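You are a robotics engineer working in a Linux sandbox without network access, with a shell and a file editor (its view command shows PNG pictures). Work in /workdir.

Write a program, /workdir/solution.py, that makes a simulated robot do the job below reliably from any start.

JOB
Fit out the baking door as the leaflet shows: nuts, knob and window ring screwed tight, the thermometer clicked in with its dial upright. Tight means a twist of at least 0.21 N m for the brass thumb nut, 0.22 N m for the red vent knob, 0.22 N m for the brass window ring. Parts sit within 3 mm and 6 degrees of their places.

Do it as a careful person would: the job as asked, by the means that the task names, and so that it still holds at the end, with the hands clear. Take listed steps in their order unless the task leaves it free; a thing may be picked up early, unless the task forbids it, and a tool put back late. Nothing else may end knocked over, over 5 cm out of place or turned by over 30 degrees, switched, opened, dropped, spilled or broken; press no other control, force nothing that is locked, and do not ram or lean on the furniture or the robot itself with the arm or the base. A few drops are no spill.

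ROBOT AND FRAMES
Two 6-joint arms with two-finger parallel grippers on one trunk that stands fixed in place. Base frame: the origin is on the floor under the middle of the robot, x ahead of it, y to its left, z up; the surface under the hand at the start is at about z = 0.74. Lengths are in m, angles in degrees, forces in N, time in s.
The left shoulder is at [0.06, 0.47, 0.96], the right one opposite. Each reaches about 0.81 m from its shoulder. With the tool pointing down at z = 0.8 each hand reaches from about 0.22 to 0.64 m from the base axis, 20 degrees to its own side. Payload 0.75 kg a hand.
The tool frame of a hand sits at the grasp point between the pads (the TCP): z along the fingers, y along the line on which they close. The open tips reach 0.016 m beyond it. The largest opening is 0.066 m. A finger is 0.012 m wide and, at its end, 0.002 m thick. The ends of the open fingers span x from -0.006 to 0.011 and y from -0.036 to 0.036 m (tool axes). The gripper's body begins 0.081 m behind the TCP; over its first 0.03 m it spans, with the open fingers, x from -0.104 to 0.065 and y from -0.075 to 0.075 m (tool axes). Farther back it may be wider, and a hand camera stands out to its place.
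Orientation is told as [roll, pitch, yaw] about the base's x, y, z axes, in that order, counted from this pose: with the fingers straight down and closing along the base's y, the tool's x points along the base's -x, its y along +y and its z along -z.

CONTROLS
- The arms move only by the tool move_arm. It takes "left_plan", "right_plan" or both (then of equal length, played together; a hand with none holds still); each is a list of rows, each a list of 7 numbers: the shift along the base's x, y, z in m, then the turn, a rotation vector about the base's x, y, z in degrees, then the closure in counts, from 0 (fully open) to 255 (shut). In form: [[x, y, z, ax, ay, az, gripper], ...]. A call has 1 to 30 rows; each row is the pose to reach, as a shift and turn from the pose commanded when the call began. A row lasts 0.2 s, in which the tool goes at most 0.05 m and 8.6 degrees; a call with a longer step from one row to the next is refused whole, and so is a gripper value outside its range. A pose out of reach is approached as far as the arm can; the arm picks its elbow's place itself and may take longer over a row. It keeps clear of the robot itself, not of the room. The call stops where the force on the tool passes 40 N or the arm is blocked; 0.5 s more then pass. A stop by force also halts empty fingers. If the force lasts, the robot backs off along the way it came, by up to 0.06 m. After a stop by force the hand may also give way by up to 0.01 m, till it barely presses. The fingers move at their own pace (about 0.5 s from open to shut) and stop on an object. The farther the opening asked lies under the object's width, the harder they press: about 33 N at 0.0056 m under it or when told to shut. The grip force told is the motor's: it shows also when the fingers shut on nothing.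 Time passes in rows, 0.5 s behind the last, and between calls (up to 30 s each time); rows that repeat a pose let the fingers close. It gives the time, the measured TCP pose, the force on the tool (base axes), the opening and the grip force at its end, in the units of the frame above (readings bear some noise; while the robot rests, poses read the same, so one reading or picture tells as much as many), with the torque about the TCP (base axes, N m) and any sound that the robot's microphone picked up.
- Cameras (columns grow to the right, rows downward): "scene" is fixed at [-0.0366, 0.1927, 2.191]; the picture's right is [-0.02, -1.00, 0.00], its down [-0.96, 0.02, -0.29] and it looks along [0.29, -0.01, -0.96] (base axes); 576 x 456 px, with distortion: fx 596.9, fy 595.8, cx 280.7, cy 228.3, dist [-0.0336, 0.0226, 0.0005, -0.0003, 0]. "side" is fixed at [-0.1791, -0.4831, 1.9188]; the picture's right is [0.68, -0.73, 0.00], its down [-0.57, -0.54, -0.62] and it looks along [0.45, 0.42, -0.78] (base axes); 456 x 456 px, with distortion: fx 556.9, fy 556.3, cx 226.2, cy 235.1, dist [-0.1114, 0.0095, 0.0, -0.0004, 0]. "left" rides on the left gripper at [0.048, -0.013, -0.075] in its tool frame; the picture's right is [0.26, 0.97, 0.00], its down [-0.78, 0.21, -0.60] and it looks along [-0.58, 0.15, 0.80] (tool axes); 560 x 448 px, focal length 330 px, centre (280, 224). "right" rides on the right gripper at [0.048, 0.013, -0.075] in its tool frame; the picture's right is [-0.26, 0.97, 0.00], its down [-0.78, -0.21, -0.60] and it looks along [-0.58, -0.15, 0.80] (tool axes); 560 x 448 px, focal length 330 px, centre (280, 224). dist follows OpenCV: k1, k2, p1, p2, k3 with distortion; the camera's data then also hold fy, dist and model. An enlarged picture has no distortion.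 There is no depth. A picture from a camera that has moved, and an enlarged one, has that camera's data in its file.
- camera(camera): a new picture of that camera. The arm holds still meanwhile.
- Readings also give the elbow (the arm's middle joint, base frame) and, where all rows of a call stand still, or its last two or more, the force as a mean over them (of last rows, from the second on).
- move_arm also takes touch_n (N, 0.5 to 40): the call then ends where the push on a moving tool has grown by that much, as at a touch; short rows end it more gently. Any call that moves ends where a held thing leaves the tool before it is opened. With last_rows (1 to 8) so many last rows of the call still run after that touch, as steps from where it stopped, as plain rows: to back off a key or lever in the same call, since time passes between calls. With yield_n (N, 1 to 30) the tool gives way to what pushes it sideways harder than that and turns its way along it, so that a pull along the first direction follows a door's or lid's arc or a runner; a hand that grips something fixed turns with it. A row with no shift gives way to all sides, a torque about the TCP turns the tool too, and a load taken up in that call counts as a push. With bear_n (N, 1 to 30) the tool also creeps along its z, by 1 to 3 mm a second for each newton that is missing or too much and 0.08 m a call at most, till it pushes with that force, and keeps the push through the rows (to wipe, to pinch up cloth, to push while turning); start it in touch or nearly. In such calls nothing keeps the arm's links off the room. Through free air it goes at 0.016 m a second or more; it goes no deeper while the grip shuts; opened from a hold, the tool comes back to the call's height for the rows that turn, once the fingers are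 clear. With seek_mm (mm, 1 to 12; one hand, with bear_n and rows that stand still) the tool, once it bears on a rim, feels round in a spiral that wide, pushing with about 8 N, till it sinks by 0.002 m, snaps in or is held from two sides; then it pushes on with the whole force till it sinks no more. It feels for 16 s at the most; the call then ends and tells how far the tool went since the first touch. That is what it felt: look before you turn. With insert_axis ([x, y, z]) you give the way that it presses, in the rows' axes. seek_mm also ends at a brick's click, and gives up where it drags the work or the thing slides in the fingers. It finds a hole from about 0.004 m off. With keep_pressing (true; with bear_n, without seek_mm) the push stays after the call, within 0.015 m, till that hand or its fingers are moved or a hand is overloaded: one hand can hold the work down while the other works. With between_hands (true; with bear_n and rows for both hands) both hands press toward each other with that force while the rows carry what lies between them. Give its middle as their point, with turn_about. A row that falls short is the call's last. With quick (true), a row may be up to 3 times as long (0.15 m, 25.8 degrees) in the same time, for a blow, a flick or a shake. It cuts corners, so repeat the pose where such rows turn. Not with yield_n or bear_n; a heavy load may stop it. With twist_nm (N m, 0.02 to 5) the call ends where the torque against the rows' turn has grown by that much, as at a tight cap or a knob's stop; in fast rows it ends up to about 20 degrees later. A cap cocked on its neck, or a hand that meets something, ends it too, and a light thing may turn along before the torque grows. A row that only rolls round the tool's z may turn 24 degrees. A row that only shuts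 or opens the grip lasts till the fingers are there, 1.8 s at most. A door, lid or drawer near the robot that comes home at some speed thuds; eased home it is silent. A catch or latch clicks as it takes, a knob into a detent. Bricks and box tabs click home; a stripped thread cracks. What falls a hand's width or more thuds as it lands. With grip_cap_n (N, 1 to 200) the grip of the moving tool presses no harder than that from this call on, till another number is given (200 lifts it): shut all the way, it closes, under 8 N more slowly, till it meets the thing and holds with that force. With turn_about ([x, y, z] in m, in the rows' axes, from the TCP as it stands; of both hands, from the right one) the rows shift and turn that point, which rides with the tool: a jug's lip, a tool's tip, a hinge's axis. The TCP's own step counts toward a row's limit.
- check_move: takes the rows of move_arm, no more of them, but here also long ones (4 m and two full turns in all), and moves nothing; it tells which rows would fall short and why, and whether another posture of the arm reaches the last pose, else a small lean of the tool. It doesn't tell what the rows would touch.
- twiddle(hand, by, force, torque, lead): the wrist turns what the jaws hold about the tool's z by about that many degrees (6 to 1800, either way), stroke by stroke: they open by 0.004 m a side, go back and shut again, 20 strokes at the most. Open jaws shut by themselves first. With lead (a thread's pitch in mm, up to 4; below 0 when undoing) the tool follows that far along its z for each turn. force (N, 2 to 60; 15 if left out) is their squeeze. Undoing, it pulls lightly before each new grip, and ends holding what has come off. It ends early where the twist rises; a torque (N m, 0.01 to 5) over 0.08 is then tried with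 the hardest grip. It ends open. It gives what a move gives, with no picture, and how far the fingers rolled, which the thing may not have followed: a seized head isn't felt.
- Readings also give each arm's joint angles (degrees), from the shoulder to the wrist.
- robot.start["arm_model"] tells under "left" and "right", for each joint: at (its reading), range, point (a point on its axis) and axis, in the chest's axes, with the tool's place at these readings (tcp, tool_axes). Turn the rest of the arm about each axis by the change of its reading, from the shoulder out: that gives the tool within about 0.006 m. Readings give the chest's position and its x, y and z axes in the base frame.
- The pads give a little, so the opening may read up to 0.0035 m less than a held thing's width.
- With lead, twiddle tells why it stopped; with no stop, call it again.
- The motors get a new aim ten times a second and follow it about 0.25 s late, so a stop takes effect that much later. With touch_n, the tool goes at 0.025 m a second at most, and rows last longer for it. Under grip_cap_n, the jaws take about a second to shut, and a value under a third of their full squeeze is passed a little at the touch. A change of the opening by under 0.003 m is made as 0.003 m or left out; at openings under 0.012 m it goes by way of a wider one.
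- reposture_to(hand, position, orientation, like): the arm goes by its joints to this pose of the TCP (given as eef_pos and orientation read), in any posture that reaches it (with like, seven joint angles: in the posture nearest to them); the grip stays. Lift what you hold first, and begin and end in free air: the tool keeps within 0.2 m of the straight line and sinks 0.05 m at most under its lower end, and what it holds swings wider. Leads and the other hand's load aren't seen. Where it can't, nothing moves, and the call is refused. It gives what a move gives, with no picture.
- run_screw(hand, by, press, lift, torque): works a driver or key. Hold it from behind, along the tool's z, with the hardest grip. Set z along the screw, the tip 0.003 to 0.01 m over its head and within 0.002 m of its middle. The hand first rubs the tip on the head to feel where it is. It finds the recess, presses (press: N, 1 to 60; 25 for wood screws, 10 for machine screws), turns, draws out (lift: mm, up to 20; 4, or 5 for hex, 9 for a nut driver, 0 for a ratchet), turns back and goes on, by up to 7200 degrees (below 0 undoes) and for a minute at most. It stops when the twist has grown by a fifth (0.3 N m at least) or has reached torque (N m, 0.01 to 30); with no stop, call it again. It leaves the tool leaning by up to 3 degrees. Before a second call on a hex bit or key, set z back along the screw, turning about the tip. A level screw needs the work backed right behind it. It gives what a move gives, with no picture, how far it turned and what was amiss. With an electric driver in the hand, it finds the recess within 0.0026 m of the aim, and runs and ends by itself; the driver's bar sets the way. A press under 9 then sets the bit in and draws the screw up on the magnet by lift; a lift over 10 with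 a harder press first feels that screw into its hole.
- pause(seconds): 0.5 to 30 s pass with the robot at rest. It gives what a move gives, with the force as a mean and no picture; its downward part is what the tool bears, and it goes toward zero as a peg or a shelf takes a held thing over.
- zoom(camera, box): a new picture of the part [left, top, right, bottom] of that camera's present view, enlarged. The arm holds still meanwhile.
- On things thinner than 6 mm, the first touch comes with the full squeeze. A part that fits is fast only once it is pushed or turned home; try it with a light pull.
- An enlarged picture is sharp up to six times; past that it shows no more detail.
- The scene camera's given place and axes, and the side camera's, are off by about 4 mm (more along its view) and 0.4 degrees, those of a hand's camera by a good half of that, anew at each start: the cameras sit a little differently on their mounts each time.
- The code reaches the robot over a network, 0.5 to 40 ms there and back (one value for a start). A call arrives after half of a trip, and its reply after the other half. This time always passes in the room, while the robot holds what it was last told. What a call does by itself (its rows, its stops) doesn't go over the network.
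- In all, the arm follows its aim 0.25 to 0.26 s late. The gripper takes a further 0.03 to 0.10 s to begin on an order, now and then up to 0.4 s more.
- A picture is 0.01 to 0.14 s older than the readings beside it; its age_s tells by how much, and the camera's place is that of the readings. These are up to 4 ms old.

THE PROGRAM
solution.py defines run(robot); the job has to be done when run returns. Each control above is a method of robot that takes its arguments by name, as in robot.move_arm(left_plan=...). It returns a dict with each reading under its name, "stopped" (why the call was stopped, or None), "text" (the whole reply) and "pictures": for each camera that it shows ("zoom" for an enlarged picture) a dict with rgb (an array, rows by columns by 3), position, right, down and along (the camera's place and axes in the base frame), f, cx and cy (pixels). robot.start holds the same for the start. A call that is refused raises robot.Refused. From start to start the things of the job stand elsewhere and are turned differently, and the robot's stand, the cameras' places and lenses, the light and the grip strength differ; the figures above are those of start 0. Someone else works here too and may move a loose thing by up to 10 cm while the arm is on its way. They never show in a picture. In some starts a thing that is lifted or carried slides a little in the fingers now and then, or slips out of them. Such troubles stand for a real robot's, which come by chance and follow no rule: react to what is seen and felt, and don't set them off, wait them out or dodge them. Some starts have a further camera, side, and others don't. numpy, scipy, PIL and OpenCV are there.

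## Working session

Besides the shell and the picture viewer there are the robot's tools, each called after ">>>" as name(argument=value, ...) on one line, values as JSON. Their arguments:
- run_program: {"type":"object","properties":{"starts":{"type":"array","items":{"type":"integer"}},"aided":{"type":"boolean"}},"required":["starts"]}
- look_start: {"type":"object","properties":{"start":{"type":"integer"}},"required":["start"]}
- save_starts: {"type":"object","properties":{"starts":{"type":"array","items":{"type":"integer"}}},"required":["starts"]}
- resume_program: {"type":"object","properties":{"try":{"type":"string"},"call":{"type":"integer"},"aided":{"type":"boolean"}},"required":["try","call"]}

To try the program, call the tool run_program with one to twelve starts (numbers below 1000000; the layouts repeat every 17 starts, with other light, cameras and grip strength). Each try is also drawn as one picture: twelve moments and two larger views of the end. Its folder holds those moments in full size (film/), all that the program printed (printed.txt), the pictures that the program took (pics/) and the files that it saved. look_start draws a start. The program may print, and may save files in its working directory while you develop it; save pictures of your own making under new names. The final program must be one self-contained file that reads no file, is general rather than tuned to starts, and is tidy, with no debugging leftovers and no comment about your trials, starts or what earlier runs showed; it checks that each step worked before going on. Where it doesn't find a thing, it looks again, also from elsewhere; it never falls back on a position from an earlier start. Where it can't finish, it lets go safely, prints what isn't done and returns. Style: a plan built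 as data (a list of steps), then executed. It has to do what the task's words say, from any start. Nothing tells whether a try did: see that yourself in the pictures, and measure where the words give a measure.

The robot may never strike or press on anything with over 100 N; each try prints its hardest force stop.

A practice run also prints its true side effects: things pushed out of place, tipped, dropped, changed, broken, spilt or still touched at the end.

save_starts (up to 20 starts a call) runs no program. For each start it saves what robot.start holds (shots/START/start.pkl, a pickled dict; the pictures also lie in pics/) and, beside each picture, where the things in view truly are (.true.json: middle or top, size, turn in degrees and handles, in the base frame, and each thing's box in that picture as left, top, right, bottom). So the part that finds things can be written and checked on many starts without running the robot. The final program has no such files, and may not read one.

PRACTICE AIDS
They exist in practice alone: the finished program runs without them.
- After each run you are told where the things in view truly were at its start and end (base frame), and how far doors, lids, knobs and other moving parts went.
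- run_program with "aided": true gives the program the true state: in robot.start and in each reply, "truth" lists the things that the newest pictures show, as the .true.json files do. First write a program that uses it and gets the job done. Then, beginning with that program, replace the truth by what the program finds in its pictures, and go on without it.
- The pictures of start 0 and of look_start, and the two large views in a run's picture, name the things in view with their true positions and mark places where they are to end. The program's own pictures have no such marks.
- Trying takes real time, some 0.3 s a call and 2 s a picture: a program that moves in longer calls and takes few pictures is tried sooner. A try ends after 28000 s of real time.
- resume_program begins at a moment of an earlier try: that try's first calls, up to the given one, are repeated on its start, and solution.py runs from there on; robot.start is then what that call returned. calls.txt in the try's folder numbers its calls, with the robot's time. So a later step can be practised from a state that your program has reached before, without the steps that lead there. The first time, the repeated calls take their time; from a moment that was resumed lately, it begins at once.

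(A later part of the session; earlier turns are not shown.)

```bash
cd /workdir; cat src/60_room.py src/90_plan.py; cat dev/t7.py; cat dev/ed.py
```

```text
# ---------------------------------------------------------------------------------- room to move

CARRY_HEIGHT = TABLE + 0.125
NARROWER = 5 * MM


def skin(hull, spacing):
    """Points all over the faces of an eight-cornered hull."""
    counts = [int(2 + max(norm(hull[a] - hull[b]), norm(hull[c] - hull[d])) / spacing)
              for a, b, c, d in ((0, 1, 4, 5), (0, 3, 4, 7), (0, 4, 2, 6))]
    cells = np.stack(np.meshgrid(*[np.linspace(0, 1, n) for n in counts]), -1).reshape(-1, 3)
    u, v, w = cells[((cells == 0) | (cells == 1)).any(1)].T[..., None]
    near, far = ((1 - v) * ((1 - u) * a + u * b) + v * ((1 - u) * d + u * c) for a, b, c, d in (hull[:4], hull[4:]))
    return (1 - w) * near + w * far


class Room:
    """The heights of everything on the bench, as they are and widened by growing margins.

    It also knows the poses of the hands at which something has gone wrong.
    """
    CELL, CORNER, CELLS = 2 * MM, np.array([-0.2, -0.9]), (600, 900)
    MARGINS = (0, 3, 7, 14, 22)
    CRAMPED = 80
    FINGER = skin(Hand.FINGER, 6 * MM)
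    CARRIAGE = skin(Hand.CARRIAGE, 12 * MM)
    BODY = np.vstack([skin(hull, 14 * MM) for hull in Hand.BODY])

    def __init__(self, hulls, mishaps):
        heights = np.full(self.CELLS, TABLE, np.float32)
        for hull in sorted(hulls, key=lambda hull: hull[:, 2].max()):
            cv2.fillConvexPoly(heights, cv2.convexHull(self.cells(hull)[:, ::-1].astype(np.int32)), hull[:, 2].max())
        self.heights = [cv2.dilate(heights, cv2.getStructuringElement(cv2.MORPH_ELLIPSE, (k, k)))
                        for k in 2 * (np.array(self.MARGINS) // 2) + 1]
        self.mishaps = mishaps

    def cells(self, points):
        return np.round((points[:, :2] - self.CORNER) / self.CELL).astype(int)

    def intrusion(self, points, level):
        at = np.clip(self.cells(points), 0, np.array(self.CELLS) - 1)
        return float((self.heights[level][at[:, 0], at[:, 1]] - points[:, 2]).max())

    def crowding(self, tool, opening):
        """0 if the hand has ample room here, more as it nears something; infinite if it touches, opened less too."""
        for level, cost in ((3, 0), (2, 6), (1, 25), (0, self.CRAMPED)):
            if level in (3, 0):
                width = opening - NARROWER * (level == 0)
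                fingers = tool.apply(np.vstack(Hand.both(self.FINGER, width)))
                body = tool.apply(np.vstack(Hand.both(self.CARRIAGE, width) + [self.BODY]))
            if (self.intrusion(fingers, level) <= 1.5 * MM * (level == 0)
                    and self.intrusion(body, level + 1) < (1 - 5 * level) * MM):
                return cost
        return np.inf

    def mishaps_near(self, tool):
        return sum(norm(other.p - tool.p) < 0.08 and np.trace(other.R.T @ tool.R) > 2.75 for other in self.mishaps)

    def lets_pass(self, arm, stations, load):
        """Whether the hand and the points of its load stay well clear on a swing through the stations."""
        points = np.vstack(Hand.both(self.FINGER, arm.width) + [self.BODY, load])
        for a, b in zip([arm.q] + stations, stations):
            for share in np.linspace(0, 1, int(3 + np.abs(b - a).max() / 3))[1:-1]:
                if self.intrusion(arm.chain.tool(a + share * (b - a)).apply(points), 3) > -8 * MM:
                    return False
        return True


@dataclass
class Grasp:
    """A way to hold a kind of part: the hand faces yaw in the part's frame and leans from its axis.

    With a roll of 90 degrees it pinches a lying part by its ends, the thermometer by the faces of its dial.
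    A deep grasp has the part farther up the fingers; a narrow one opens less.
    """
    kind: Kind
    yaw: float
    lean: float
    roll: float = 0
    deep: bool = False
    narrow: bool = False

    def tool(self, pose):
        axes = tool_axes(self.yaw, self.lean) @ rot_z(self.roll)
        depth = 30 if self.roll and self.kind.width > 50 else 9 if self.deep or self.kind is THERMOMETER else 13
        return pose @ Pose(self.middle - MM * axes @ [2.5 if self.lean else 0, 0, depth], axes)

    @property
    def middle(self):
        """The point of the part's axis that lies midway between the fingers."""
        if self.roll and self.kind is not THERMOMETER:
            return self.width / 2 * UP
        return (self.kind.pinch - 1.5 * (abs(self.lean) > 110)) * MM * UP

    @property
    def width(self):
        if self.roll:
            return 15 * MM if self.kind is THERMOMETER else self.kind.shape.height
        return self.kind.width * MM

    @property
    def opening(self):
        return min(self.width + 14 * MM, FULL_OPENING) - NARROWER * self.narrow


NO_LOAD = np.zeros((0, 3))
HAND_CORNERS = np.vstack(Hand.jaws(FULL_OPENING) + Hand.BODY)


def aloft(tool, load=NO_LOAD):
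    """The tool's pose straight above this one at which hand and load clear everything on the door."""
    lowest = tool.apply(np.vstack([HAND_CORNERS, load]))[:, 2].min()
    return tool.raised(max(CARRY_HEIGHT - lowest, 0.02))


def within_reach(arm, tool, reach=0.585):
    """The pose, drawn toward the shoulder if the arm would be nearly stretched there."""
    wrist = tool.p - Chain.HAND * tool.R[:, 2] - arm.shoulder
    beyond = norm(wrist[:2]) - np.sqrt(reach ** 2 - wrist[2] ** 2)
    return tool.shifted(-max(beyond, 0) * unit(wrist * [1, 1, 0]))


def strain(arm, room, grasp, pose, lifted=True):
    """How awkward it is for the arm to hold a part at this pose so; infinite if it cannot."""
    tool = grasp.tool(pose)
    if tool.R[2, 2] > -0.48 or (leeway := arm.chain.leeway(tool)) < 0:
        return np.inf
    q, lean = arm.chain.joints(tool), angle_between(tool.R[:, 2], -UP)
    if lifted:
        above = aloft(tool, tool.local(pose.apply(np.vstack(grasp.kind.shape.hulls))))
        drawn = within_reach(arm, above)
        if arm.chain.leeway(drawn) < -2 or norm(drawn.p - above.p) > 0.025:
            return np.inf
        if np.abs(arm.chain.joints(drawn) - q).max() > 120:  # a joint would pass its end on the way up
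            return np.inf
    stretch = 0.7 * max(58 - q[2], 0) + 2 * max(46 - q[2], 0) + 2 * max(q[1] - 60, 0) + 1.2 * max(24 - q[4], 0)
    posture = 0.02 * np.abs(q[[3, 5]]).sum() + max(6 - leeway, 0) + 0.4 * np.clip(-grasp.lean, 0, 40)
    surroundings = room.crowding(tool, grasp.opening) + 25 * room.mishaps_near(tool)
    return surroundings + 0.2 * lean + 0.004 * lean ** 2 + stretch + posture


class Router:
    """Chooses the arm and the grasp with which to carry a part, by way of a resting place if need be."""
    RESTS = MM * np.array([(x, side * y, 0) for side in (1, -1)
                           for x, y in ((-110, 120), (-65, 120), (25, 130), (-110, 250), (20, 250))] + [(35, 0, 0)])

    def __init__(self, arms, room, kind):
        self.arms, self.room, self.kind, self.known = arms, room, kind, {}
        leans = [*range(-152, 153, 8), 36, 44]
        self.styles = [(lean, 0) for lean in leans] + [(90, 90), (90, -90)] * (not kind.period)

    def yaws(self, pose):
        """The yaws from which a part at this pose may be taken, each with a penalty."""
        if pose.tipped:
            level = round(heading(pose.R[2]))
            return [((level + side + aslant) % 360, abs(aslant))
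                    for side in (0, 180) for aslant in (0, -20, 20, -35, 35)]
        if self.kind is DISC:
            return [(yaw, 0) for yaw in range(0, 360, 15) if 30 <= yaw % 90 <= 60]  # not above its holes
        return [(yaw, 0) for yaw in range(0, 360, 180 if self.kind is BAR else 15)]

    def holds(self, arm, pose, style):
        """The strain and yaw of each grasp that is possible at this pose."""
        if (arm, pose, style) not in self.known:
            blind = self.kind is THERMOMETER and -50 < style[0] < -10  # the dial hides how the stem points
            strains = [(penalty + 25 * blind + strain(arm, self.room, Grasp(self.kind, yaw, *style), pose), yaw)
                       for yaw, penalty in self.yaws(pose)]
            self.known[arm, pose, style] = [item for item in strains if item[0] < np.inf]
        return self.known[arm, pose, style]

    def leg(self, source, target):
        """The least strain, with its arm, its grasp and the target turned to suit."""
        best = (np.inf,)
        for arm in self.arms:
            for style in self.styles:
                if all(abs(pose.tilt - abs(style[0])) < 62 for pose in (source, target)):
                    pairs = [(a + b, start, end) for a, start in self.holds(arm, source, style)
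                             for b, end in self.holds(arm, target, style)
                             if (end - start) % (self.kind.period or 1) == 0]
                    if pairs and min(pairs)[0] < best[0]:
                        cost, start, end = min(pairs)
                        best = (cost, arm, Grasp(self.kind, start, *style), target @ Pose(R=rot_z(end - start)))
        return best

    def rests(self, source, door):
        """Free places on the door and beside it, with the part upright or lying."""
        attitudes = []
        if self.kind is not THERMOMETER and source.tilt < 120:
            attitudes += [(yaw, 0) for yaw in ((0, 45, 90, 135) if self.kind is BAR else [0])]
        if self.kind is THERMOMETER or source.tilt > 10:
            attitudes += [(yaw, 90) for yaw in range(0, 360, 45)]
        for place in door.apply(self.RESTS):
            place[2] = DOOR.level(door, place)
            for yaw, tilt in attitudes:
                rest = self.kind.resting(place, door.yaw + yaw, tilt)
                corners = rest.apply(np.vstack(self.kind.shape.hulls))
                points = np.vstack([place + share * (corners - place) for share in np.linspace(0, 1, 7)])
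                points[:, 2] = place[2]
                flat = all(DOOR.level(door, corner) == place[2] for corner in corners)
                if flat and self.room.intrusion(points, 3) < MM:
                    yield rest

    def route(self, source, seat, door):
        """The strain of the way to a seat on the door; its first leg's arm, grasp and target; whether that ends it."""
        seat = door @ seat
        cost, *leg = self.leg(source, seat)
        best = (cost, *leg, True)
        if cost > 45:
            for rest in self.rests(source, door):
                onward = self.leg(rest, seat)[0] + 30
                if onward < best[0]:
                    cost, *leg = self.leg(source, rest)
                    best = min(best, (cost + onward, *leg, False), key=lambda way: way[0])
        return best


def turning_grasp(arms, room, kind, seat):
    """The arm and the grasp that turn a seated part best, and by how much they can turn it clockwise."""
    best = (np.inf,)
    for arm in arms:
        for lean in (0, 12, 18, 24, 30, 36, 42, -12, -20, -28):
            grasps = [Grasp(kind, yaw, lean, deep=True) for yaw in range(0, 360, 5)]
            strains = [strain(arm, room, grasp, seat, lifted=False) for grasp in grasps]
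            joints = [arm.chain.joints(grasp.tool(seat)) for grasp in grasps]
            for first, grasp in enumerate(grasps):
                if strains[first] == np.inf or strain(arm, room, grasp, seat) == np.inf:
                    continue
                run = [strains[first]]
                for k in range(1, 23 if lean else 61):
                    run.append(strains[first - k])
                    if run[-1] == np.inf or np.abs(joints[first - k] - joints[first - k + 1]).max() > 15:
                        break
                    cost = 0.6 * sum(run) / len(run) + 0.4 * max(run) + 300 / k
                    if cost < best[0]:
                        best = (cost, arm, grasp, 5 * k)
    if best[0] == np.inf or best[3] < 15:
        raise Trouble(f"no hand can turn the {kind.name}")
    return best[1:]


def pressing_grasp(arms, room, kind, poses):
    """The arm and the most upright grasp with which the hand can follow a part down through these poses."""
    ways = [(arm, Grasp(kind, yaw, lean)) for arm in arms for lean in (0, 6, 12, 18, 24, 30, 36, -10, -20)
            for yaw in range(0, 360, 10)]
    costs = [max(strain(arm, room, grasp, pose) for pose in poses) + 0.6 * abs(grasp.lean) for arm, grasp in ways]
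    if min(costs) == np.inf:
        raise Trouble(f"no hand can press on the {kind.name}")
    return ways[np.argmin(costs)]


# ---------------------------------------------------------------------------------- the leaflet

def seat(place, height=0, yaw=0):
    return Pose(place + height * MM * UP, rot_z(yaw))


WINDOW_GLASS = Fitting("sight glass", GLASS, seat(DOOR.WINDOW), entry=4, rest=2.7, sunk=4)
SOCKET_BUSH = Fitting("bush", BUSH, seat(DOOR.SOCKET, -16), entry=16, sunk=16)
WINDOW_RING = Fitting("window ring", RING, seat(DOOR.WINDOW, -8), entry=16, rest=10, turn=1060, twist=0.42)
DIAL = Fitting("thermometer", THERMOMETER, seat(DOOR.SOCKET, -32), entry=44, rest=30, sunk=44)
LEFT_SPACER = Fitting("left spacer", SPACER, seat(DOOR.STUDS[0]), entry=71)
RIGHT_SPACER = Fitting("right spacer", SPACER, seat(DOOR.STUDS[1]), entry=71)
HANDLE = Fitting("handle bar", BAR, seat(DOOR.STUDS.mean(0), 36, 90), entry=13 + 22)
LEFT_NUT = Fitting("left thumb nut", NUT, seat(DOOR.STUDS[0], 58), entry=13, rest=10.5, turn=2160, twist=0.32)
RIGHT_NUT = Fitting("right thumb nut", NUT, seat(DOOR.STUDS[1], 58), entry=13, rest=10.5, turn=2160, twist=0.32)
VENT_DISC = Fitting("vent disc", DISC, seat(DOOR.VENT), entry=47)
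VENT_COLLAR = Fitting("collar", COLLAR, seat(DOOR.VENT, 18), entry=29)
VENT_KNOB = Fitting("vent knob", KNOB, seat(DOOR.VENT, 34), entry=13, rest=10.5, turn=2160, twist=0.35)

PLAN = [
    (Job.survey,),
    (Job.calibrate, "left"),
    (Job.calibrate, "right"),
    (Job.fit, WINDOW_GLASS),
    (Job.fit, SOCKET_BUSH),
    (Job.fit, WINDOW_RING),
    (Job.screw, WINDOW_RING),
    (Job.survey,),
    (Job.fit, DIAL),
    (Job.turn_upright, DIAL),
    (Job.click, DIAL),
    (Job.turn_upright, DIAL),
    (Job.fit, LEFT_SPACER),
    (Job.fit, RIGHT_SPACER),
    (Job.fit, HANDLE),
    (Job.fit, LEFT_NUT),
    (Job.screw, LEFT_NUT),
    (Job.survey,),
    (Job.fit, RIGHT_NUT),
    (Job.screw, RIGHT_NUT),
    (Job.survey,),
    (Job.fit, VENT_DISC),
    (Job.fit, VENT_COLLAR),
    (Job.fit, VENT_KNOB),
    (Job.screw, VENT_KNOB),
    (Job.clear_for,),
]
ATTEMPTS = 6


def describe(step):
    action, *details = step
    return " ".join([action.__name__.replace("_", " ")] + [getattr(detail, "name", detail) for detail in details])


def carry_out(job, step):
    """Do one step of the plan, tidying up and trying again where it goes wrong; gives whether it got done."""
    action, *details = step
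    for attempt in range(ATTEMPTS):
        try:
            if attempt:
                job.recover()
                if action in (Job.screw, Job.turn_upright, Job.click):
                    job.fit(*details)
            action(job, *details)
            return True
        except (Trouble, job.robot.Refused) as trouble:
            print(f"{describe(step)}: {trouble}")
    return False


def run(robot):
    job = Job(robot)
    for index, step in enumerate(PLAN):
        if not carry_out(job, step):
            carry_out(job, (Job.recover,))
            print("Not done:", "; ".join(describe(step) for step in PLAN[index:] if len(step) > 1))
            return
    print("The door is fitted out.")
CAP = 3000
import random as _rnd
_R = _rnd.Random(); _LEFT = [0]
_sl = Job.sight_load
def _sight_load(self):
    caller = _sys._getframe(1).f_code.co_name; before = self.load.hold
    pose = _sl(self); load = self.load
    if caller == 'put' and load.part.kind in (NUT, KNOB) and _LEFT[0] > 0 and _sys._getframe(1).f_locals['entry']:
        _LEFT[0] -= 1
        y = load.arm.tool.R[:, 1]; x = unit(np.cross(y, UP))
        off = (_R.choice([-1, 1]) * _R.uniform(2.6, 4.2) * x + _R.uniform(-1, 1) * y) * MM
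        load.hold = load.hold.shifted(load.arm.tool.R.T @ off)
        log('INJECT', load.part.kind.name, 'lean', load.grasp.lean, load.arm.tool.R.T @ off * 1e3)
    return pose
Job.sight_load = _sight_load
def _perched_log(r, job, target, entry):
    if job.load.part.kind in (NUT, KNOB):
        pose = job.load.part.pose
        log('PERCHED', r, job.load.part.kind.name, 'seen', (pose.p - target.p) * 1e3, 'tilt %.1f' % pose.tilt, 'target', job.door.local(target.p) * 1e3, 'T', _true(job.load.part.kind))
_wrap(Job, 'perched', _perched_log)
def arm_offsets(job): _LEFT[0] = 2
def plan_for(robot):
    _R.seed(int(abs(robot.start['left_eef_pos'][0]) * 1e6))
    steps = [(Job.fit, LEFT_SPACER), (Job.fit, RIGHT_SPACER), (Job.fit, HANDLE)]
    for f in (LEFT_NUT, RIGHT_NUT, VENT_KNOB): steps += [(arm_offsets,), (Job.fit, f)]
    return PLAN[:3] + steps + PLAN[-1:]
def edit(p,*pairs):
    s=open(p).read()
    for a,b in pairs:
        assert s.count(a)==1,(p,a[:60],s.count(a))
        s=s.replace(a,b)
    open(p,'w').write(s)
def between(p,a,b,new):
    s=open(p).read();i=s.index(a);j=s.index(b,i) if b else len(s)
    open(p,'w').write(s[:i]+new+s[j:])
```

```bash
cd /workdir; cat src/40_arm.py src/35_kinds.py
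```

```text
# ---------------------------------------------------------------------------------- one arm

FULL_OPENING = 0.066
TCP = np.zeros(3)


class Arm:
    """Moves one arm to true poses.

    A joint sticks until its aim leads it by more than its friction band, so each move adds that
    lead. Rows without a turn are followed most exactly, so fine moves are plain shifts.
    """
    STIFFNESS = np.array([3.2, 3.1, 5.2, 0.4, 1.2, 0.22])
    MOUNT_SIGMA = np.array([3, 2.5, 3.5, 0.25, 0.25, 0.25])

    def __init__(self, robot, side):
        self.robot, self.side = robot, side
        self.outward = 1 if side == "left" else -1
        self.shoulder = np.array([0.06, 0.47 * self.outward, 0.96])
        self.nominal, self.chain = Chain(self.shoulder), Chain(self.shoulder)
        self.note(robot.start)
        self.opening = FULL_OPENING
        self.told_mount = self.read_pose.inverse() @ View(robot.start["pictures"][side]).told
        self.mount = self.told_mount
        self.errors = np.zeros(len(Chain.SIGMA) + 6)
        self.sightings = []
        self.heard = ""
        self.regain_aim()

    def note(self, reply):
        """Keep this arm's readings of a reply."""
        axes = Rotation.from_euler("xyz", reply[f"{self.side}_orientation"], degrees=True).as_matrix()
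        self.read_pose = Pose(reply[f"{self.side}_eef_pos"], axes @ FINGERS_DOWN)
        self.q = self.nominal.joints(self.read_pose)
        self.joint_readings = list(reply[f"{self.side}_joint angles"])
        self.width = float(reply[f"{self.side}_grip_width"])
        self.twist = -float(self.read_pose.R[:, 2] @ reply[f"{self.side}_torque"])

    @property
    def tool(self):
        return self.chain.tool(self.q)

    @property
    def lead(self):
        return self.solved(self.nominal, self.aim) - self.q - self.sag(self.q)

    def solved(self, chain, tool):
        q = chain.joints(tool)
        if q is None:
            raise Trouble(f"the {self.side} arm cannot reach that far")
        return q

    @staticmethod
    def sag(q):
        """The lead that each joint needs to bear the arm's weight."""
        upper, fore, hand = levers(q)
        return -np.array([0, 0.6 + 1.2 * upper + 0.2 * hand, 0.88 * fore + 0.13 * hand - 0.45, 0, 0.1 + 0.2 * hand, 0])

    @staticmethod
    def band(q):
        """The further lead at which each joint begins to move."""
        upper, fore, hand = levers(q)
        shoulder, elbow = 0.52 + 0.55 * abs(upper) + 0.3 * fore + 0.15 * hand, 0.52 + 0.08 * hand
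        return np.array([0.17, shoulder, elbow, 0.15, 0.3, 0.22])

    def miss(self, goal, tip=TCP):
        return goal.apply(tip) - self.tool.apply(tip)

    # -- motion

    def regain_aim(self):
        """Command the pose that is read, so that the commanded pose is known exactly."""
        angles = Rotation.from_matrix(self.read_pose.R @ FINGERS_DOWN).as_euler("xyz", degrees=True)
        self.aim, self.astray = self.read_pose, False
        self.note(self.robot.reposture_to(hand=self.side, position=self.aim.p.tolist(), orientation=angles.tolist(),
                                          like=self.joint_readings))

    def follow(self, aims, **options):
        """Send these aims as rows, with more rows and calls where they lie far apart."""
        aims, closure = list(aims), 255 * (1 - self.opening / FULL_OPENING)
        while aims:
            rows = [np.zeros(6)]
            while aims and norm(rows[-1][3:]) < 150:
                row = aims[0].offset_from(self.aim) * np.repeat([MM, 1], 3)
                shift, turn = np.split(row - rows[-1], 2)
                rolls = norm(shift) < 0.02 * MM and norm(np.cross(turn, aims[0].R[:, 2])) < 0.02
                parts = int(1 + max(norm(shift) / 0.049, norm(turn) / (23.5 if rolls else 8.5)))
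                if len(rows) + parts > 31 and len(rows) > 1:
                    break
                rows += list(np.linspace(rows[-1], row, parts + 1)[1:])
                end = aims.pop(0)
            plan = [np.r_[row, closure].round(6).tolist() for row in rows[1:]]
            reply = self.robot.move_arm(**{f"{self.side}_plan": plan}, **options)
            self.note(reply)
            self.heard += reply["text"]
            self.aim = end
            if reply["stopped"] or "out of reach" in reply["text"]:
                self.aim, self.astray = self.nominal.tool(self.q + self.sag(self.q)), True
                raise Trouble(f"the {self.side} arm {reply['stopped'] or 'fell short'}")

    def send(self, aims, **options):
        """Lead the aim through these joint angles."""
        poses, last = [], self.q + self.lead
        for q in aims:
            change = np.abs(q - last)
            parts = int(1 + max(change[:5].max() / 8, change[5] / (23 if change[:5].max() < 1e-4 else 8)))
            poses += [self.nominal.tool(step + self.sag(step)) for step in np.linspace(last, q, parts + 1)[1:]]
            last = q
        self.follow(poses, **options)

    def shift(self, *shifts):
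        self.follow([self.aim.shifted(shift) for shift in shifts])

    def slide(self, way):
        """Shift in short rows."""
        self.shift(*np.linspace(0, 1, int(2 + norm(way) / (4 * MM)))[1:, None] * way)

    def drive(self, path, push=0, **options):
        """Take the joints through a path; push is a further lead."""
        last, lead = self.q, np.clip(self.lead, -self.band(self.q), self.band(self.q))
        aims = []
        for q in path:
            step = np.where(np.abs(q - last) > 0.02, q - last, 0)
            ahead = np.where(step != 0, np.sign(step) * self.band(q), lead)
            if not aims and np.abs(ahead - lead).max() > 0.5:
                aims.append(last + lead + 0.8 * (ahead - lead) + push)
            last, lead = last + step, ahead
            aims.append(last + lead + push)
        self.send(aims, **options)
        if norm(self.miss(self.chain.tool(last))) > 0.02:
            self.relax()
            raise Trouble(f"the {self.side} arm is held up")

    def relax(self):
        """Stop pushing: friction alone holds the arm where it is."""
        self.send([self.q])

    def sinking(self, depth):
        """By how much each joint turns when the tool goes straight down by so much."""
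        return self.solved(self.chain, self.tool.raised(-depth)) - self.q

    def pushing(self, tip, newtons):
        """The joints' leads with which this point of the tool frame presses straight down."""
        drops = [(self.tool.apply(tip) - self.chain.tool(self.q + 0.01 * e).apply(tip))[2] for e in np.eye(6)]
        friction = np.clip(self.sinking(3 * MM) / 0.15, -1, 1) * self.band(self.q)
        return newtons * np.degrees(drops) / 0.01 / self.STIFFNESS + friction

    def glide(self, goal, step=0.03):
        """Move in a straight line, slowing toward the end; the hand rolls no farther than the wrist allows."""
        start, way = self.tool, goal.offset_from(self.tool)
        count = int(1 + 1.4 * max(norm(way[:3]) * MM / step, norm(way[3:]) / 8))
        shares = np.sin(np.pi / 2 * np.arange(1, count + 1) / count)
        path = np.array([self.q] + [self.solved(self.chain, start.nudged(share * way)) for share in shares])
        path[:, 5] = np.clip(np.unwrap(path[:, 5], period=360), -171, 171)
        self.drive(path[1:])

    def swing(self, *stations):
        """Move joint by joint through these joint angles."""
        path, last = [], self.q
        for q in stations:
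            way = self.chain.tool(q).offset_from(self.chain.tool(last))
            count = int(1 + max(norm(way[:3]) / 40, norm(way[3:]) / 7.5, np.abs(q - last).max() / 9))
            path += [last + (q - last) * (k + 1) / count for k in range(count)]
            last = q
        self.drive(path + [last])

    def settle(self, goal, tip, within):
        """Come down onto the goal, again and again from the same side, until the tip stands over its place."""
        self.glide(goal, 0.015)
        sense = np.array([1, 1, np.sign(self.sinking(0.01)[2]), 0, 0, 0])
        back = self.nominal.links(self.q - sense * (2.3 * self.band(self.q) + 0.15))[1] - self.nominal.links(self.q)[1]
        back = back * min(1, 0.04 / norm(back)) + 5 * MM * UP
        for _ in range(6):
            miss = self.miss(goal, tip)
            if norm(miss) > 0.012:
                self.glide(goal, 0.015)
                continue
            self.shift(*(miss + share * back for share in (0.8, 1, 0.6, 0.3, 0.12, 0.04, 0)))
            miss = self.miss(goal, tip)
            if norm(miss[:2]) < within and abs(miss[2]) < 2 * MM:
                return

    def press(self, tip, newtons, wiggle=0):
        """Press straight down with the tip for a moment, rolling to and fro by wiggle."""
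        lead, push = self.lead, self.pushing(tip, newtons) + self.sinking(2 * MM)
        rising = [self.q + lead + share * (push - lead) for share in (0.4, 0.7, 1)]
        self.send(rising + [rising[-1] + turn * wiggle * np.eye(6)[5] for turn in (1, -1, 0)])

    def open(self, opening):
        """Move the fingers, with the joints relaxed; an opening of 0 grips."""
        self.opening = opening
        self.send([self.q] * 2)

    # -- the hand camera

    def look(self, points=None):
        """A picture from the hand camera, enlarged around these points if any are given."""
        if points is None:
            picture = self.robot.camera(camera=self.side)["pictures"][self.side]
        else:
            local = (self.tool @ self.mount).local(points)
            pixels = np.array([280, 224]) + 330 * local[:, :2] / np.maximum(local[:, 2:], 0.01)
            half = np.array([1.25, 1]) * np.clip((np.ptp(pixels, axis=0) / [2.5, 2]).max(), 50, 224)
            middle = np.clip((pixels.min(0) + pixels.max(0)) / 2, half, [560, 448] - half)
            box = np.r_[middle - half, middle + half].tolist()
            picture = self.robot.zoom(camera=self.side, box=box)["pictures"]["zoom"]
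        view = View(picture)
        self.read_pose = view.told @ self.told_mount.inverse()
        self.q = self.nominal.joints(self.read_pose)
        view.pose = self.tool @ self.mount
        for hull in Hand.jaws(self.width):
            view.cover(self.tool.apply(hull), view.f / 110)
        return view

    def sight_fingers(self, views):
        """Find where the camera truly sits on the hand: in the mean of its views only the fingers stay sharp."""
        mean = copy(views[0])
        mean.smooth, mean.free = np.mean([view.smooth for view in views], 0), np.ones_like(mean.free)
        matches = [Match(mean, Hand.outline(self.width), lambda x: self.told_mount.nudged(x).inverse(),
                         self.MOUNT_SIGMA, (16, 10, 5, 3, 2), start, faint=5) for start in grid(10, 4, np.eye(6)[:3])]
        match = max(matches, key=lambda match: match.share - match.scatter)
        if match.share < 0.8:
            return False
        self.sightings.append((None, self.told_mount.nudged(match.x), match.covariance(0.1, 0.02)))
        self.calibrate()
        return True

    def calibrate(self):
        """Fit the arm's and the camera's errors to all the camera poses that were measured."""
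        def misses(errors):
            chain, mount = Chain(self.shoulder, errors[:-6]), self.told_mount.nudged(errors[-6:])
            return np.concatenate([weight @ (mount if q is None else chain.tool(q) @ mount).offset_from(seen)
                                   for (q, seen, _), weight in zip(self.sightings, weights)] + [errors / sigma])

        sigma = np.r_[Chain.SIGMA, self.MOUNT_SIGMA]
        weights = [np.linalg.inv(np.linalg.cholesky(spread)) for _, _, spread in self.sightings]
        self.errors = least_squares(misses, self.errors, loss="soft_l1", f_scale=2.5, x_scale=sigma, max_nfev=12).x
        self.chain, self.mount = Chain(self.shoulder, self.errors[:-6]), self.told_mount.nudged(self.errors[-6:])

    def sight_door(self, view, door, rough=False):
        """Measure the camera's pose against the door in this view and let the arm's model agree with it here.

        Gives whether the door was found; None if too little of it is in sight.
        """
        sigma, reaches = [2, 2, 2, 0.5, 0.5, 0.5], (8, 5, 3, 2)
        if rough:
            view.pose = turned_onto_spots(view, door.apply(DOOR.RIVETS))
            sigma, reaches = [12, 12, 12, 3, 3, 3], (14, 9, 6, 3, 2)
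        match = Match(view, DOOR.outline, lambda x: view.pose.nudged(x).inverse() @ door, sigma, reaches)
        if match.share < 0.6 or match.count < (90 if rough else 35):
            return False if match.share < 0.4 and len(match.rows) > 60 else None
        self.sightings.append((self.q, view.pose.nudged(match.x), match.covariance(0.25, 0.05)))
        self.calibrate()
        eye = self.tool @ self.mount
        match = Match(view, DOOR.outline, lambda x: eye.nudged(x).inverse() @ door, [0.3] * 3 + [0.05] * 3, (3, 2))
        self.chain.base = eye.nudged(match.x) @ eye.inverse() @ self.chain.base
        return True


@dataclass(eq=False)
class Kind:
    """A sort of part.

    It is pinched so high over its foot (mm), where it is so wide. After a turn by period about its
    axis it is the same again (0: after any turn). It can come to rest at these tilts.
    """
    name: str
    shape: Shape
    colour: str
    pinch: float = 0
    width: float = 0
    period: float = 0
    tilts: tuple = (0, 90)
    count: int = 1

    def resting(self, place, yaw=0, tilt=0):
        """Its pose when it rests on the level of place, with its middle above that place."""
        axes = rot_z(yaw) @ rot_x(tilt)
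        middle = axes @ (self.shape.height / 2 * UP)
        lowest = (np.vstack(self.shape.hulls) @ axes.T)[:, 2].min()
        return Pose(place - np.r_[middle[:2], lowest], axes)


GLASS = Kind("sight glass", Turned((0, 0), (17.7, 0), (19, 1.2), (19, 13), (0, 13)), "teal", 10, 38)
BUSH = Kind("bush", Turned((3.55, 0), (6.3, 0), (7.55, 1.2), (7.55, 16), (14, 16), (14, 28), (5.4, 28), (3.55, 26.35)),
            "white", 21.5, 28, tilts=(0, 66, 90, 180))
RING = Kind("window ring", Turned((23.35, 1.3), (24.5, 0), (27.6, 0), (27.6, 22.9), (26.6, 24), (14.9, 24),
                                  (14.9, 20.8), (23.35, 20.8)), "brass", 12, 56, tilts=(0, 90, 180))
THERMOMETER = Kind("thermometer", Turned((0, 0), (0.9, 0), (2.85, 2.85), (2.85, 44), (6.7, 44), (6.7, 50), (25, 50),
                                         (26.9, 52), (26.9, 64), (24.3, 65), (0, 65)),
                   "white", 57, 54, tilts=(0, 64, 90, 180))
SPACER = Kind("spacer", Turned((4.5, 1.2), (5.8, 0), (12, 0), (12, 36), (5.8, 36), (4.5, 34.8)),
              "white", 24, 24, count=2)
BAR = Kind("handle bar", Block((210, 30, 22), [(-75, 4.5), (75, 4.5)]), "wood", 14, 30, period=180)
NUT = Kind("thumb nut", Turned((4.3, 1.1), (5.2, 0), (8.2, 0), (8.2, 5.4), (14.9, 5.4), (14.9, 14.95), (13.9, 16),
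                               (4.6, 16)), "brass", 11, 30, tilts=(0, 90, 180), count=2)
DISC = Kind("vent disc", Turned((4.5, 0), (44, 0), (44, 4), (13, 4), (13, 18), (4.5, 18),
                                holes=[(x, y, 4, 9.6) for x, y in ((28, 0), (0, 28), (-28, 0), (0, -28))]),
            "white", 11.5, 26, period=90, tilts=(0,))
COLLAR = Kind("collar", Turned((4.5, 0.9), (5.6, 0), (9.45, 0), (9.45, 16), (5.6, 16), (4.5, 15.1)), "brass", 7.5, 19)
KNOB = Kind("vent knob", Turned((4.3, 1.2), (5.3, 0), (8.9, 0), (8.9, 5.9), (17.8, 5.9), (17.8, 18), (14.8, 21),
                                (0, 21)), "red", 12, 36, tilts=(0, 90, 180))
KINDS = (GLASS, BUSH, RING, THERMOMETER, SPACER, BAR, NUT, DISC, COLLAR, KNOB)
HOLDERS = [Kind("holder", Block((side, side, height), [(0, bore)]), "wood", period=90, tilts=(0,))
           for side, height, bore in ((31, 50, 3.6), (37, 22, 8.8))]
HOLDER_PLATE = rectangle(-12, 12, -39, 39, 5)
LEAFLET = [np.vstack([rectangle(x, x + 25, -212, 212, z) for z in (1.8 * x, min(1.8 * x + 45, 267))])
           for x in range(0, 150, 25)]


@dataclass(eq=False)
class Part:
    kind: Kind
    pose: Pose

    @property
    def hulls(self):
        return [self.pose.apply(hull) for hull in self.kind.shape.hulls]

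    @property
    def waist(self):
        return self.pose.apply(self.kind.pinch * MM * UP)

    @property
    def centre(self):
        return self.pose.apply(self.kind.shape.height / 2 * UP)
```

```bash
cd /workdir; ls runs | tail -12; grep -h PERCHED runs/*025*/*/printed.txt runs/025*/printed.txt 2>/dev/null | cut -c1-200 | head -120; cat dev/sh.py
```

```text
025_start4028
025_start58
025_start68
025_start69
025_start70
025_start72
025_start77
025_start78
025_start80
025_start82
025_start83
025_start96
import sys,re
run,lo,hi=sys.argv[1],int(sys.argv[2]),int(sys.argv[3]);skip=sys.argv[4] if len(sys.argv)>4 else 'glide|settle|swing|  open|  press|slide|door (left|right)|TEXT'
for l in open('runs/%s/dev.txt'%run):
    m=re.match(r'\[(\d+) \d+\] (.*)',l)
    if m and lo<=int(m[1])<=hi and not re.search(skip,m[2]):
        b=re.sub(r'\s+',' ',m[2].replace('array','').replace('locate fitted','lf').replace('share ','')); b=re.sub(r'(\.\d)\d\b',r'\1',b[:30])[:0]+b
        print(m[1],(b.split(' T ')[0] if 'lf' in b[:3] else b)[:170])
```

```bash
cd /workdir; grep -h PERCHED runs/025_*/dev.txt | sed 's/array//g; s/  */ /g' | cut -c1-150 | sed 's/target.*//' | head -120
```

```text
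[218 343] PERCHED False thumb nut seen [-0.54 0.17 8.38] tilt 0.0 
[286 426] PERCHED False thumb nut seen [-0.09 0.48 8.34] tilt 0.1 
[320 478] PERCHED False vent knob seen [-0.24 0.04 8.19] tilt 0.7 
[169 297] PERCHED False thumb nut seen [-0.48 0.41 8.56] tilt 0.2 
[203 343] PERCHED True thumb nut seen [ 2.31 -3.5 11.72] tilt 18.8 
[222 365] PERCHED True thumb nut seen [ 3.61 -3.46 12.74] tilt 0.7 
[243 390] PERCHED False thumb nut seen [-0.33 1.14 7.86] tilt 0.2 
[300 470] PERCHED False vent knob seen [ 2.4 7.18 10.45] tilt 4.1 
[378 598] PERCHED False vent knob seen [-0.19 -0.58 7.98] tilt 0.8 
[159 275] PERCHED False thumb nut seen [-0.43 0.41 8.13] tilt 0.2 
[217 345] PERCHED False thumb nut seen [-0.29 0.52 8.45] tilt 0.2 
[267 418] PERCHED False vent knob seen [0.75 1.06 7.97] tilt 0.6 
[205 340] PERCHED False thumb nut seen [ 3.9 -2.46 5.97] tilt 2.2 
[256 405] PERCHED False thumb nut seen [ 4.82 -3.37 8.21] tilt 2.9 
[307 475] PERCHED False vent knob seen [-0.04 2.24 8.08] tilt 0.1 
[170 290] PERCHED False thumb nut seen [-0.49 0.26 8.27] tilt 0.3 
[197 326] PERCHED True thumb nut seen [ 3.03 -4.9 11.94] tilt 13.8 
[212 342] PERCHED False thumb nut seen [-0.6 0.6 7.88] tilt 0.3 
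[248 394] PERCHED False vent knob seen [1.77 3.79 7.51] tilt 1.9 
[190 317] PERCHED False thumb nut seen [ 2.88 -2.76 7.31] tilt 2.5 
[235 374] PERCHED False thumb nut seen [-0.32 -0.03 8.31] tilt 0.1 
[180 311] PERCHED False thumb nut seen [ 5. -4.33 9.8 ] tilt 2.8 
[253 410] PERCHED False thumb nut seen [-0.68 0.24 8.45] tilt 0.2 
[318 500] PERCHED False vent knob seen [1.28 0.9 7.9 ] tilt 1.0 
[271 433] PERCHED True thumb nut seen [ 3.28 -1.77 11.28] tilt 25.0 
[286 449] PERCHED True thumb nut seen [ 1.84 -2.07 11. ] tilt 15.3 
[340 541] PERCHED False thumb nut seen [-0.31 0.46 8.66] tilt 0.1 
[371 580] PERCHED False thumb nut seen [-0.45 0.56 8.11] tilt 0.2 
[433 667] PERCHED False vent knob seen [1.29 0.02 7.68] tilt 0.5 
[160 275] PERCHED True thumb nut seen [-1.99 2.53 12.32] tilt 11.8 
[188 304] PERCHED False thumb nut seen [-0.25 0.15 8.52] tilt 0.1 
[247 383] PERCHED False thumb nut seen [-0.24 0.14 8.25] tilt 0.2 
[311 469] PERCHED False vent knob seen [0.22 0.67 8.33] tilt 3.5 
[201 324] PERCHED False thumb nut seen [-0.87 0.13 8.49] tilt 0.2 
[247 381] PERCHED True thumb nut seen [ 2.79 -2.33 11.9 ] tilt 17.7 
[264 400] PERCHED False thumb nut seen [-0.51 0.19 8.31] tilt 0.1 
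[319 479] PERCHED False vent knob seen [1.07 0.28 7.79] tilt 0.7 
[210 371] PERCHED True thumb nut seen [-0.74 0.45 8.55] tilt 24.4 
[227 390] PERCHED True thumb nut seen [ 3.78 -3.28 11.09] tilt 12.8 
[264 450] PERCHED True thumb nut seen [ 3.08 -8.35 16.05] tilt 28.3 
[319 523] PERCHED False thumb nut seen [-0.15 0.59 8.53] tilt 0.2 
[374 587] PERCHED False thumb nut seen [-0.19 0.29 7.84] tilt 0.1 
[425 700] PERCHED False vent knob seen [0.26 0.18 8.19] tilt 0.7 
[172 288] PERCHED False thumb nut seen [-0.39 0.07 8.54] tilt 0.5 
[200 323] PERCHED True thumb nut seen [-0.94 0.51 8.32] tilt 25.1 
[217 344] PERCHED False thumb nut seen [-0.98 0.83 8.96] tilt 0.3 
[287 439] PERCHED False vent knob seen [-0.2 0.16 8.06] tilt 0.2 
```

```bash
cd /workdir; grep PERCHED runs/025_*/dev.txt | sed 's/array//g; s/  */ /g' | grep -E '3\.9 -2\.46|4\.82|2\.88 -2\.76|5\. -4\.33|1\.77 3\.79|2\.4 7\.18|-0.04 2.24' | cut -c1-400
```

```text
runs/025_start58/dev.txt:[300 470] PERCHED False vent knob seen [ 2.4 7.18 10.45] tilt 4.1 target [-100. 0. 66.] T [(([-95., 10., 88.]), 133.0, 5)]
runs/025_start69/dev.txt:[205 340] PERCHED False thumb nut seen [ 3.9 -2.46 5.97] tilt 2.2 target [-15. 75. 90.] T [(([ 20., 254., 8.]), -176.0, 0), (([ -9., 71., 106.]), 101.0, 38)]
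runs/025_start69/dev.txt:[256 405] PERCHED False thumb nut seen [ 4.82 -3.37 8.21] tilt 2.9 target [-15. -75. 90.] T [(([-10., -80., 107.]), -179.0, 28), (([ -7., 75., 103.]), 99.0, 54)]
runs/025_start69/dev.txt:[307 475] PERCHED False vent knob seen [-0.04 2.24 8.08] tilt 0.1 target [-100. 0. 66.] T [(([-100., 1., 84.]), 45.0, 0)]
runs/025_start70/dev.txt:[248 394] PERCHED False vent knob seen [1.77 3.79 7.51] tilt 1.9 target [-100. 0. 66.] T [(([-100., 0., 84.]), 171.0, 0)]
runs/025_start72/dev.txt:[190 317] PERCHED False thumb nut seen [ 2.88 -2.76 7.31] tilt 2.5 target [-15. 75. 90.] T [(([-11., 70., 106.]), -147.0, 33), (([-160., 471., 8.]), 145.0, 0)]
runs/025_start77/dev.txt:[180 311] PERCHED False thumb nut seen [ 5. -4.33 9.8 ] tilt 2.8 target [-15. 75. 90.] T [(([-130., 320., 8.]), -165.0, 0), (([ -8., 70., 109.]), -148.0, 28)]
```

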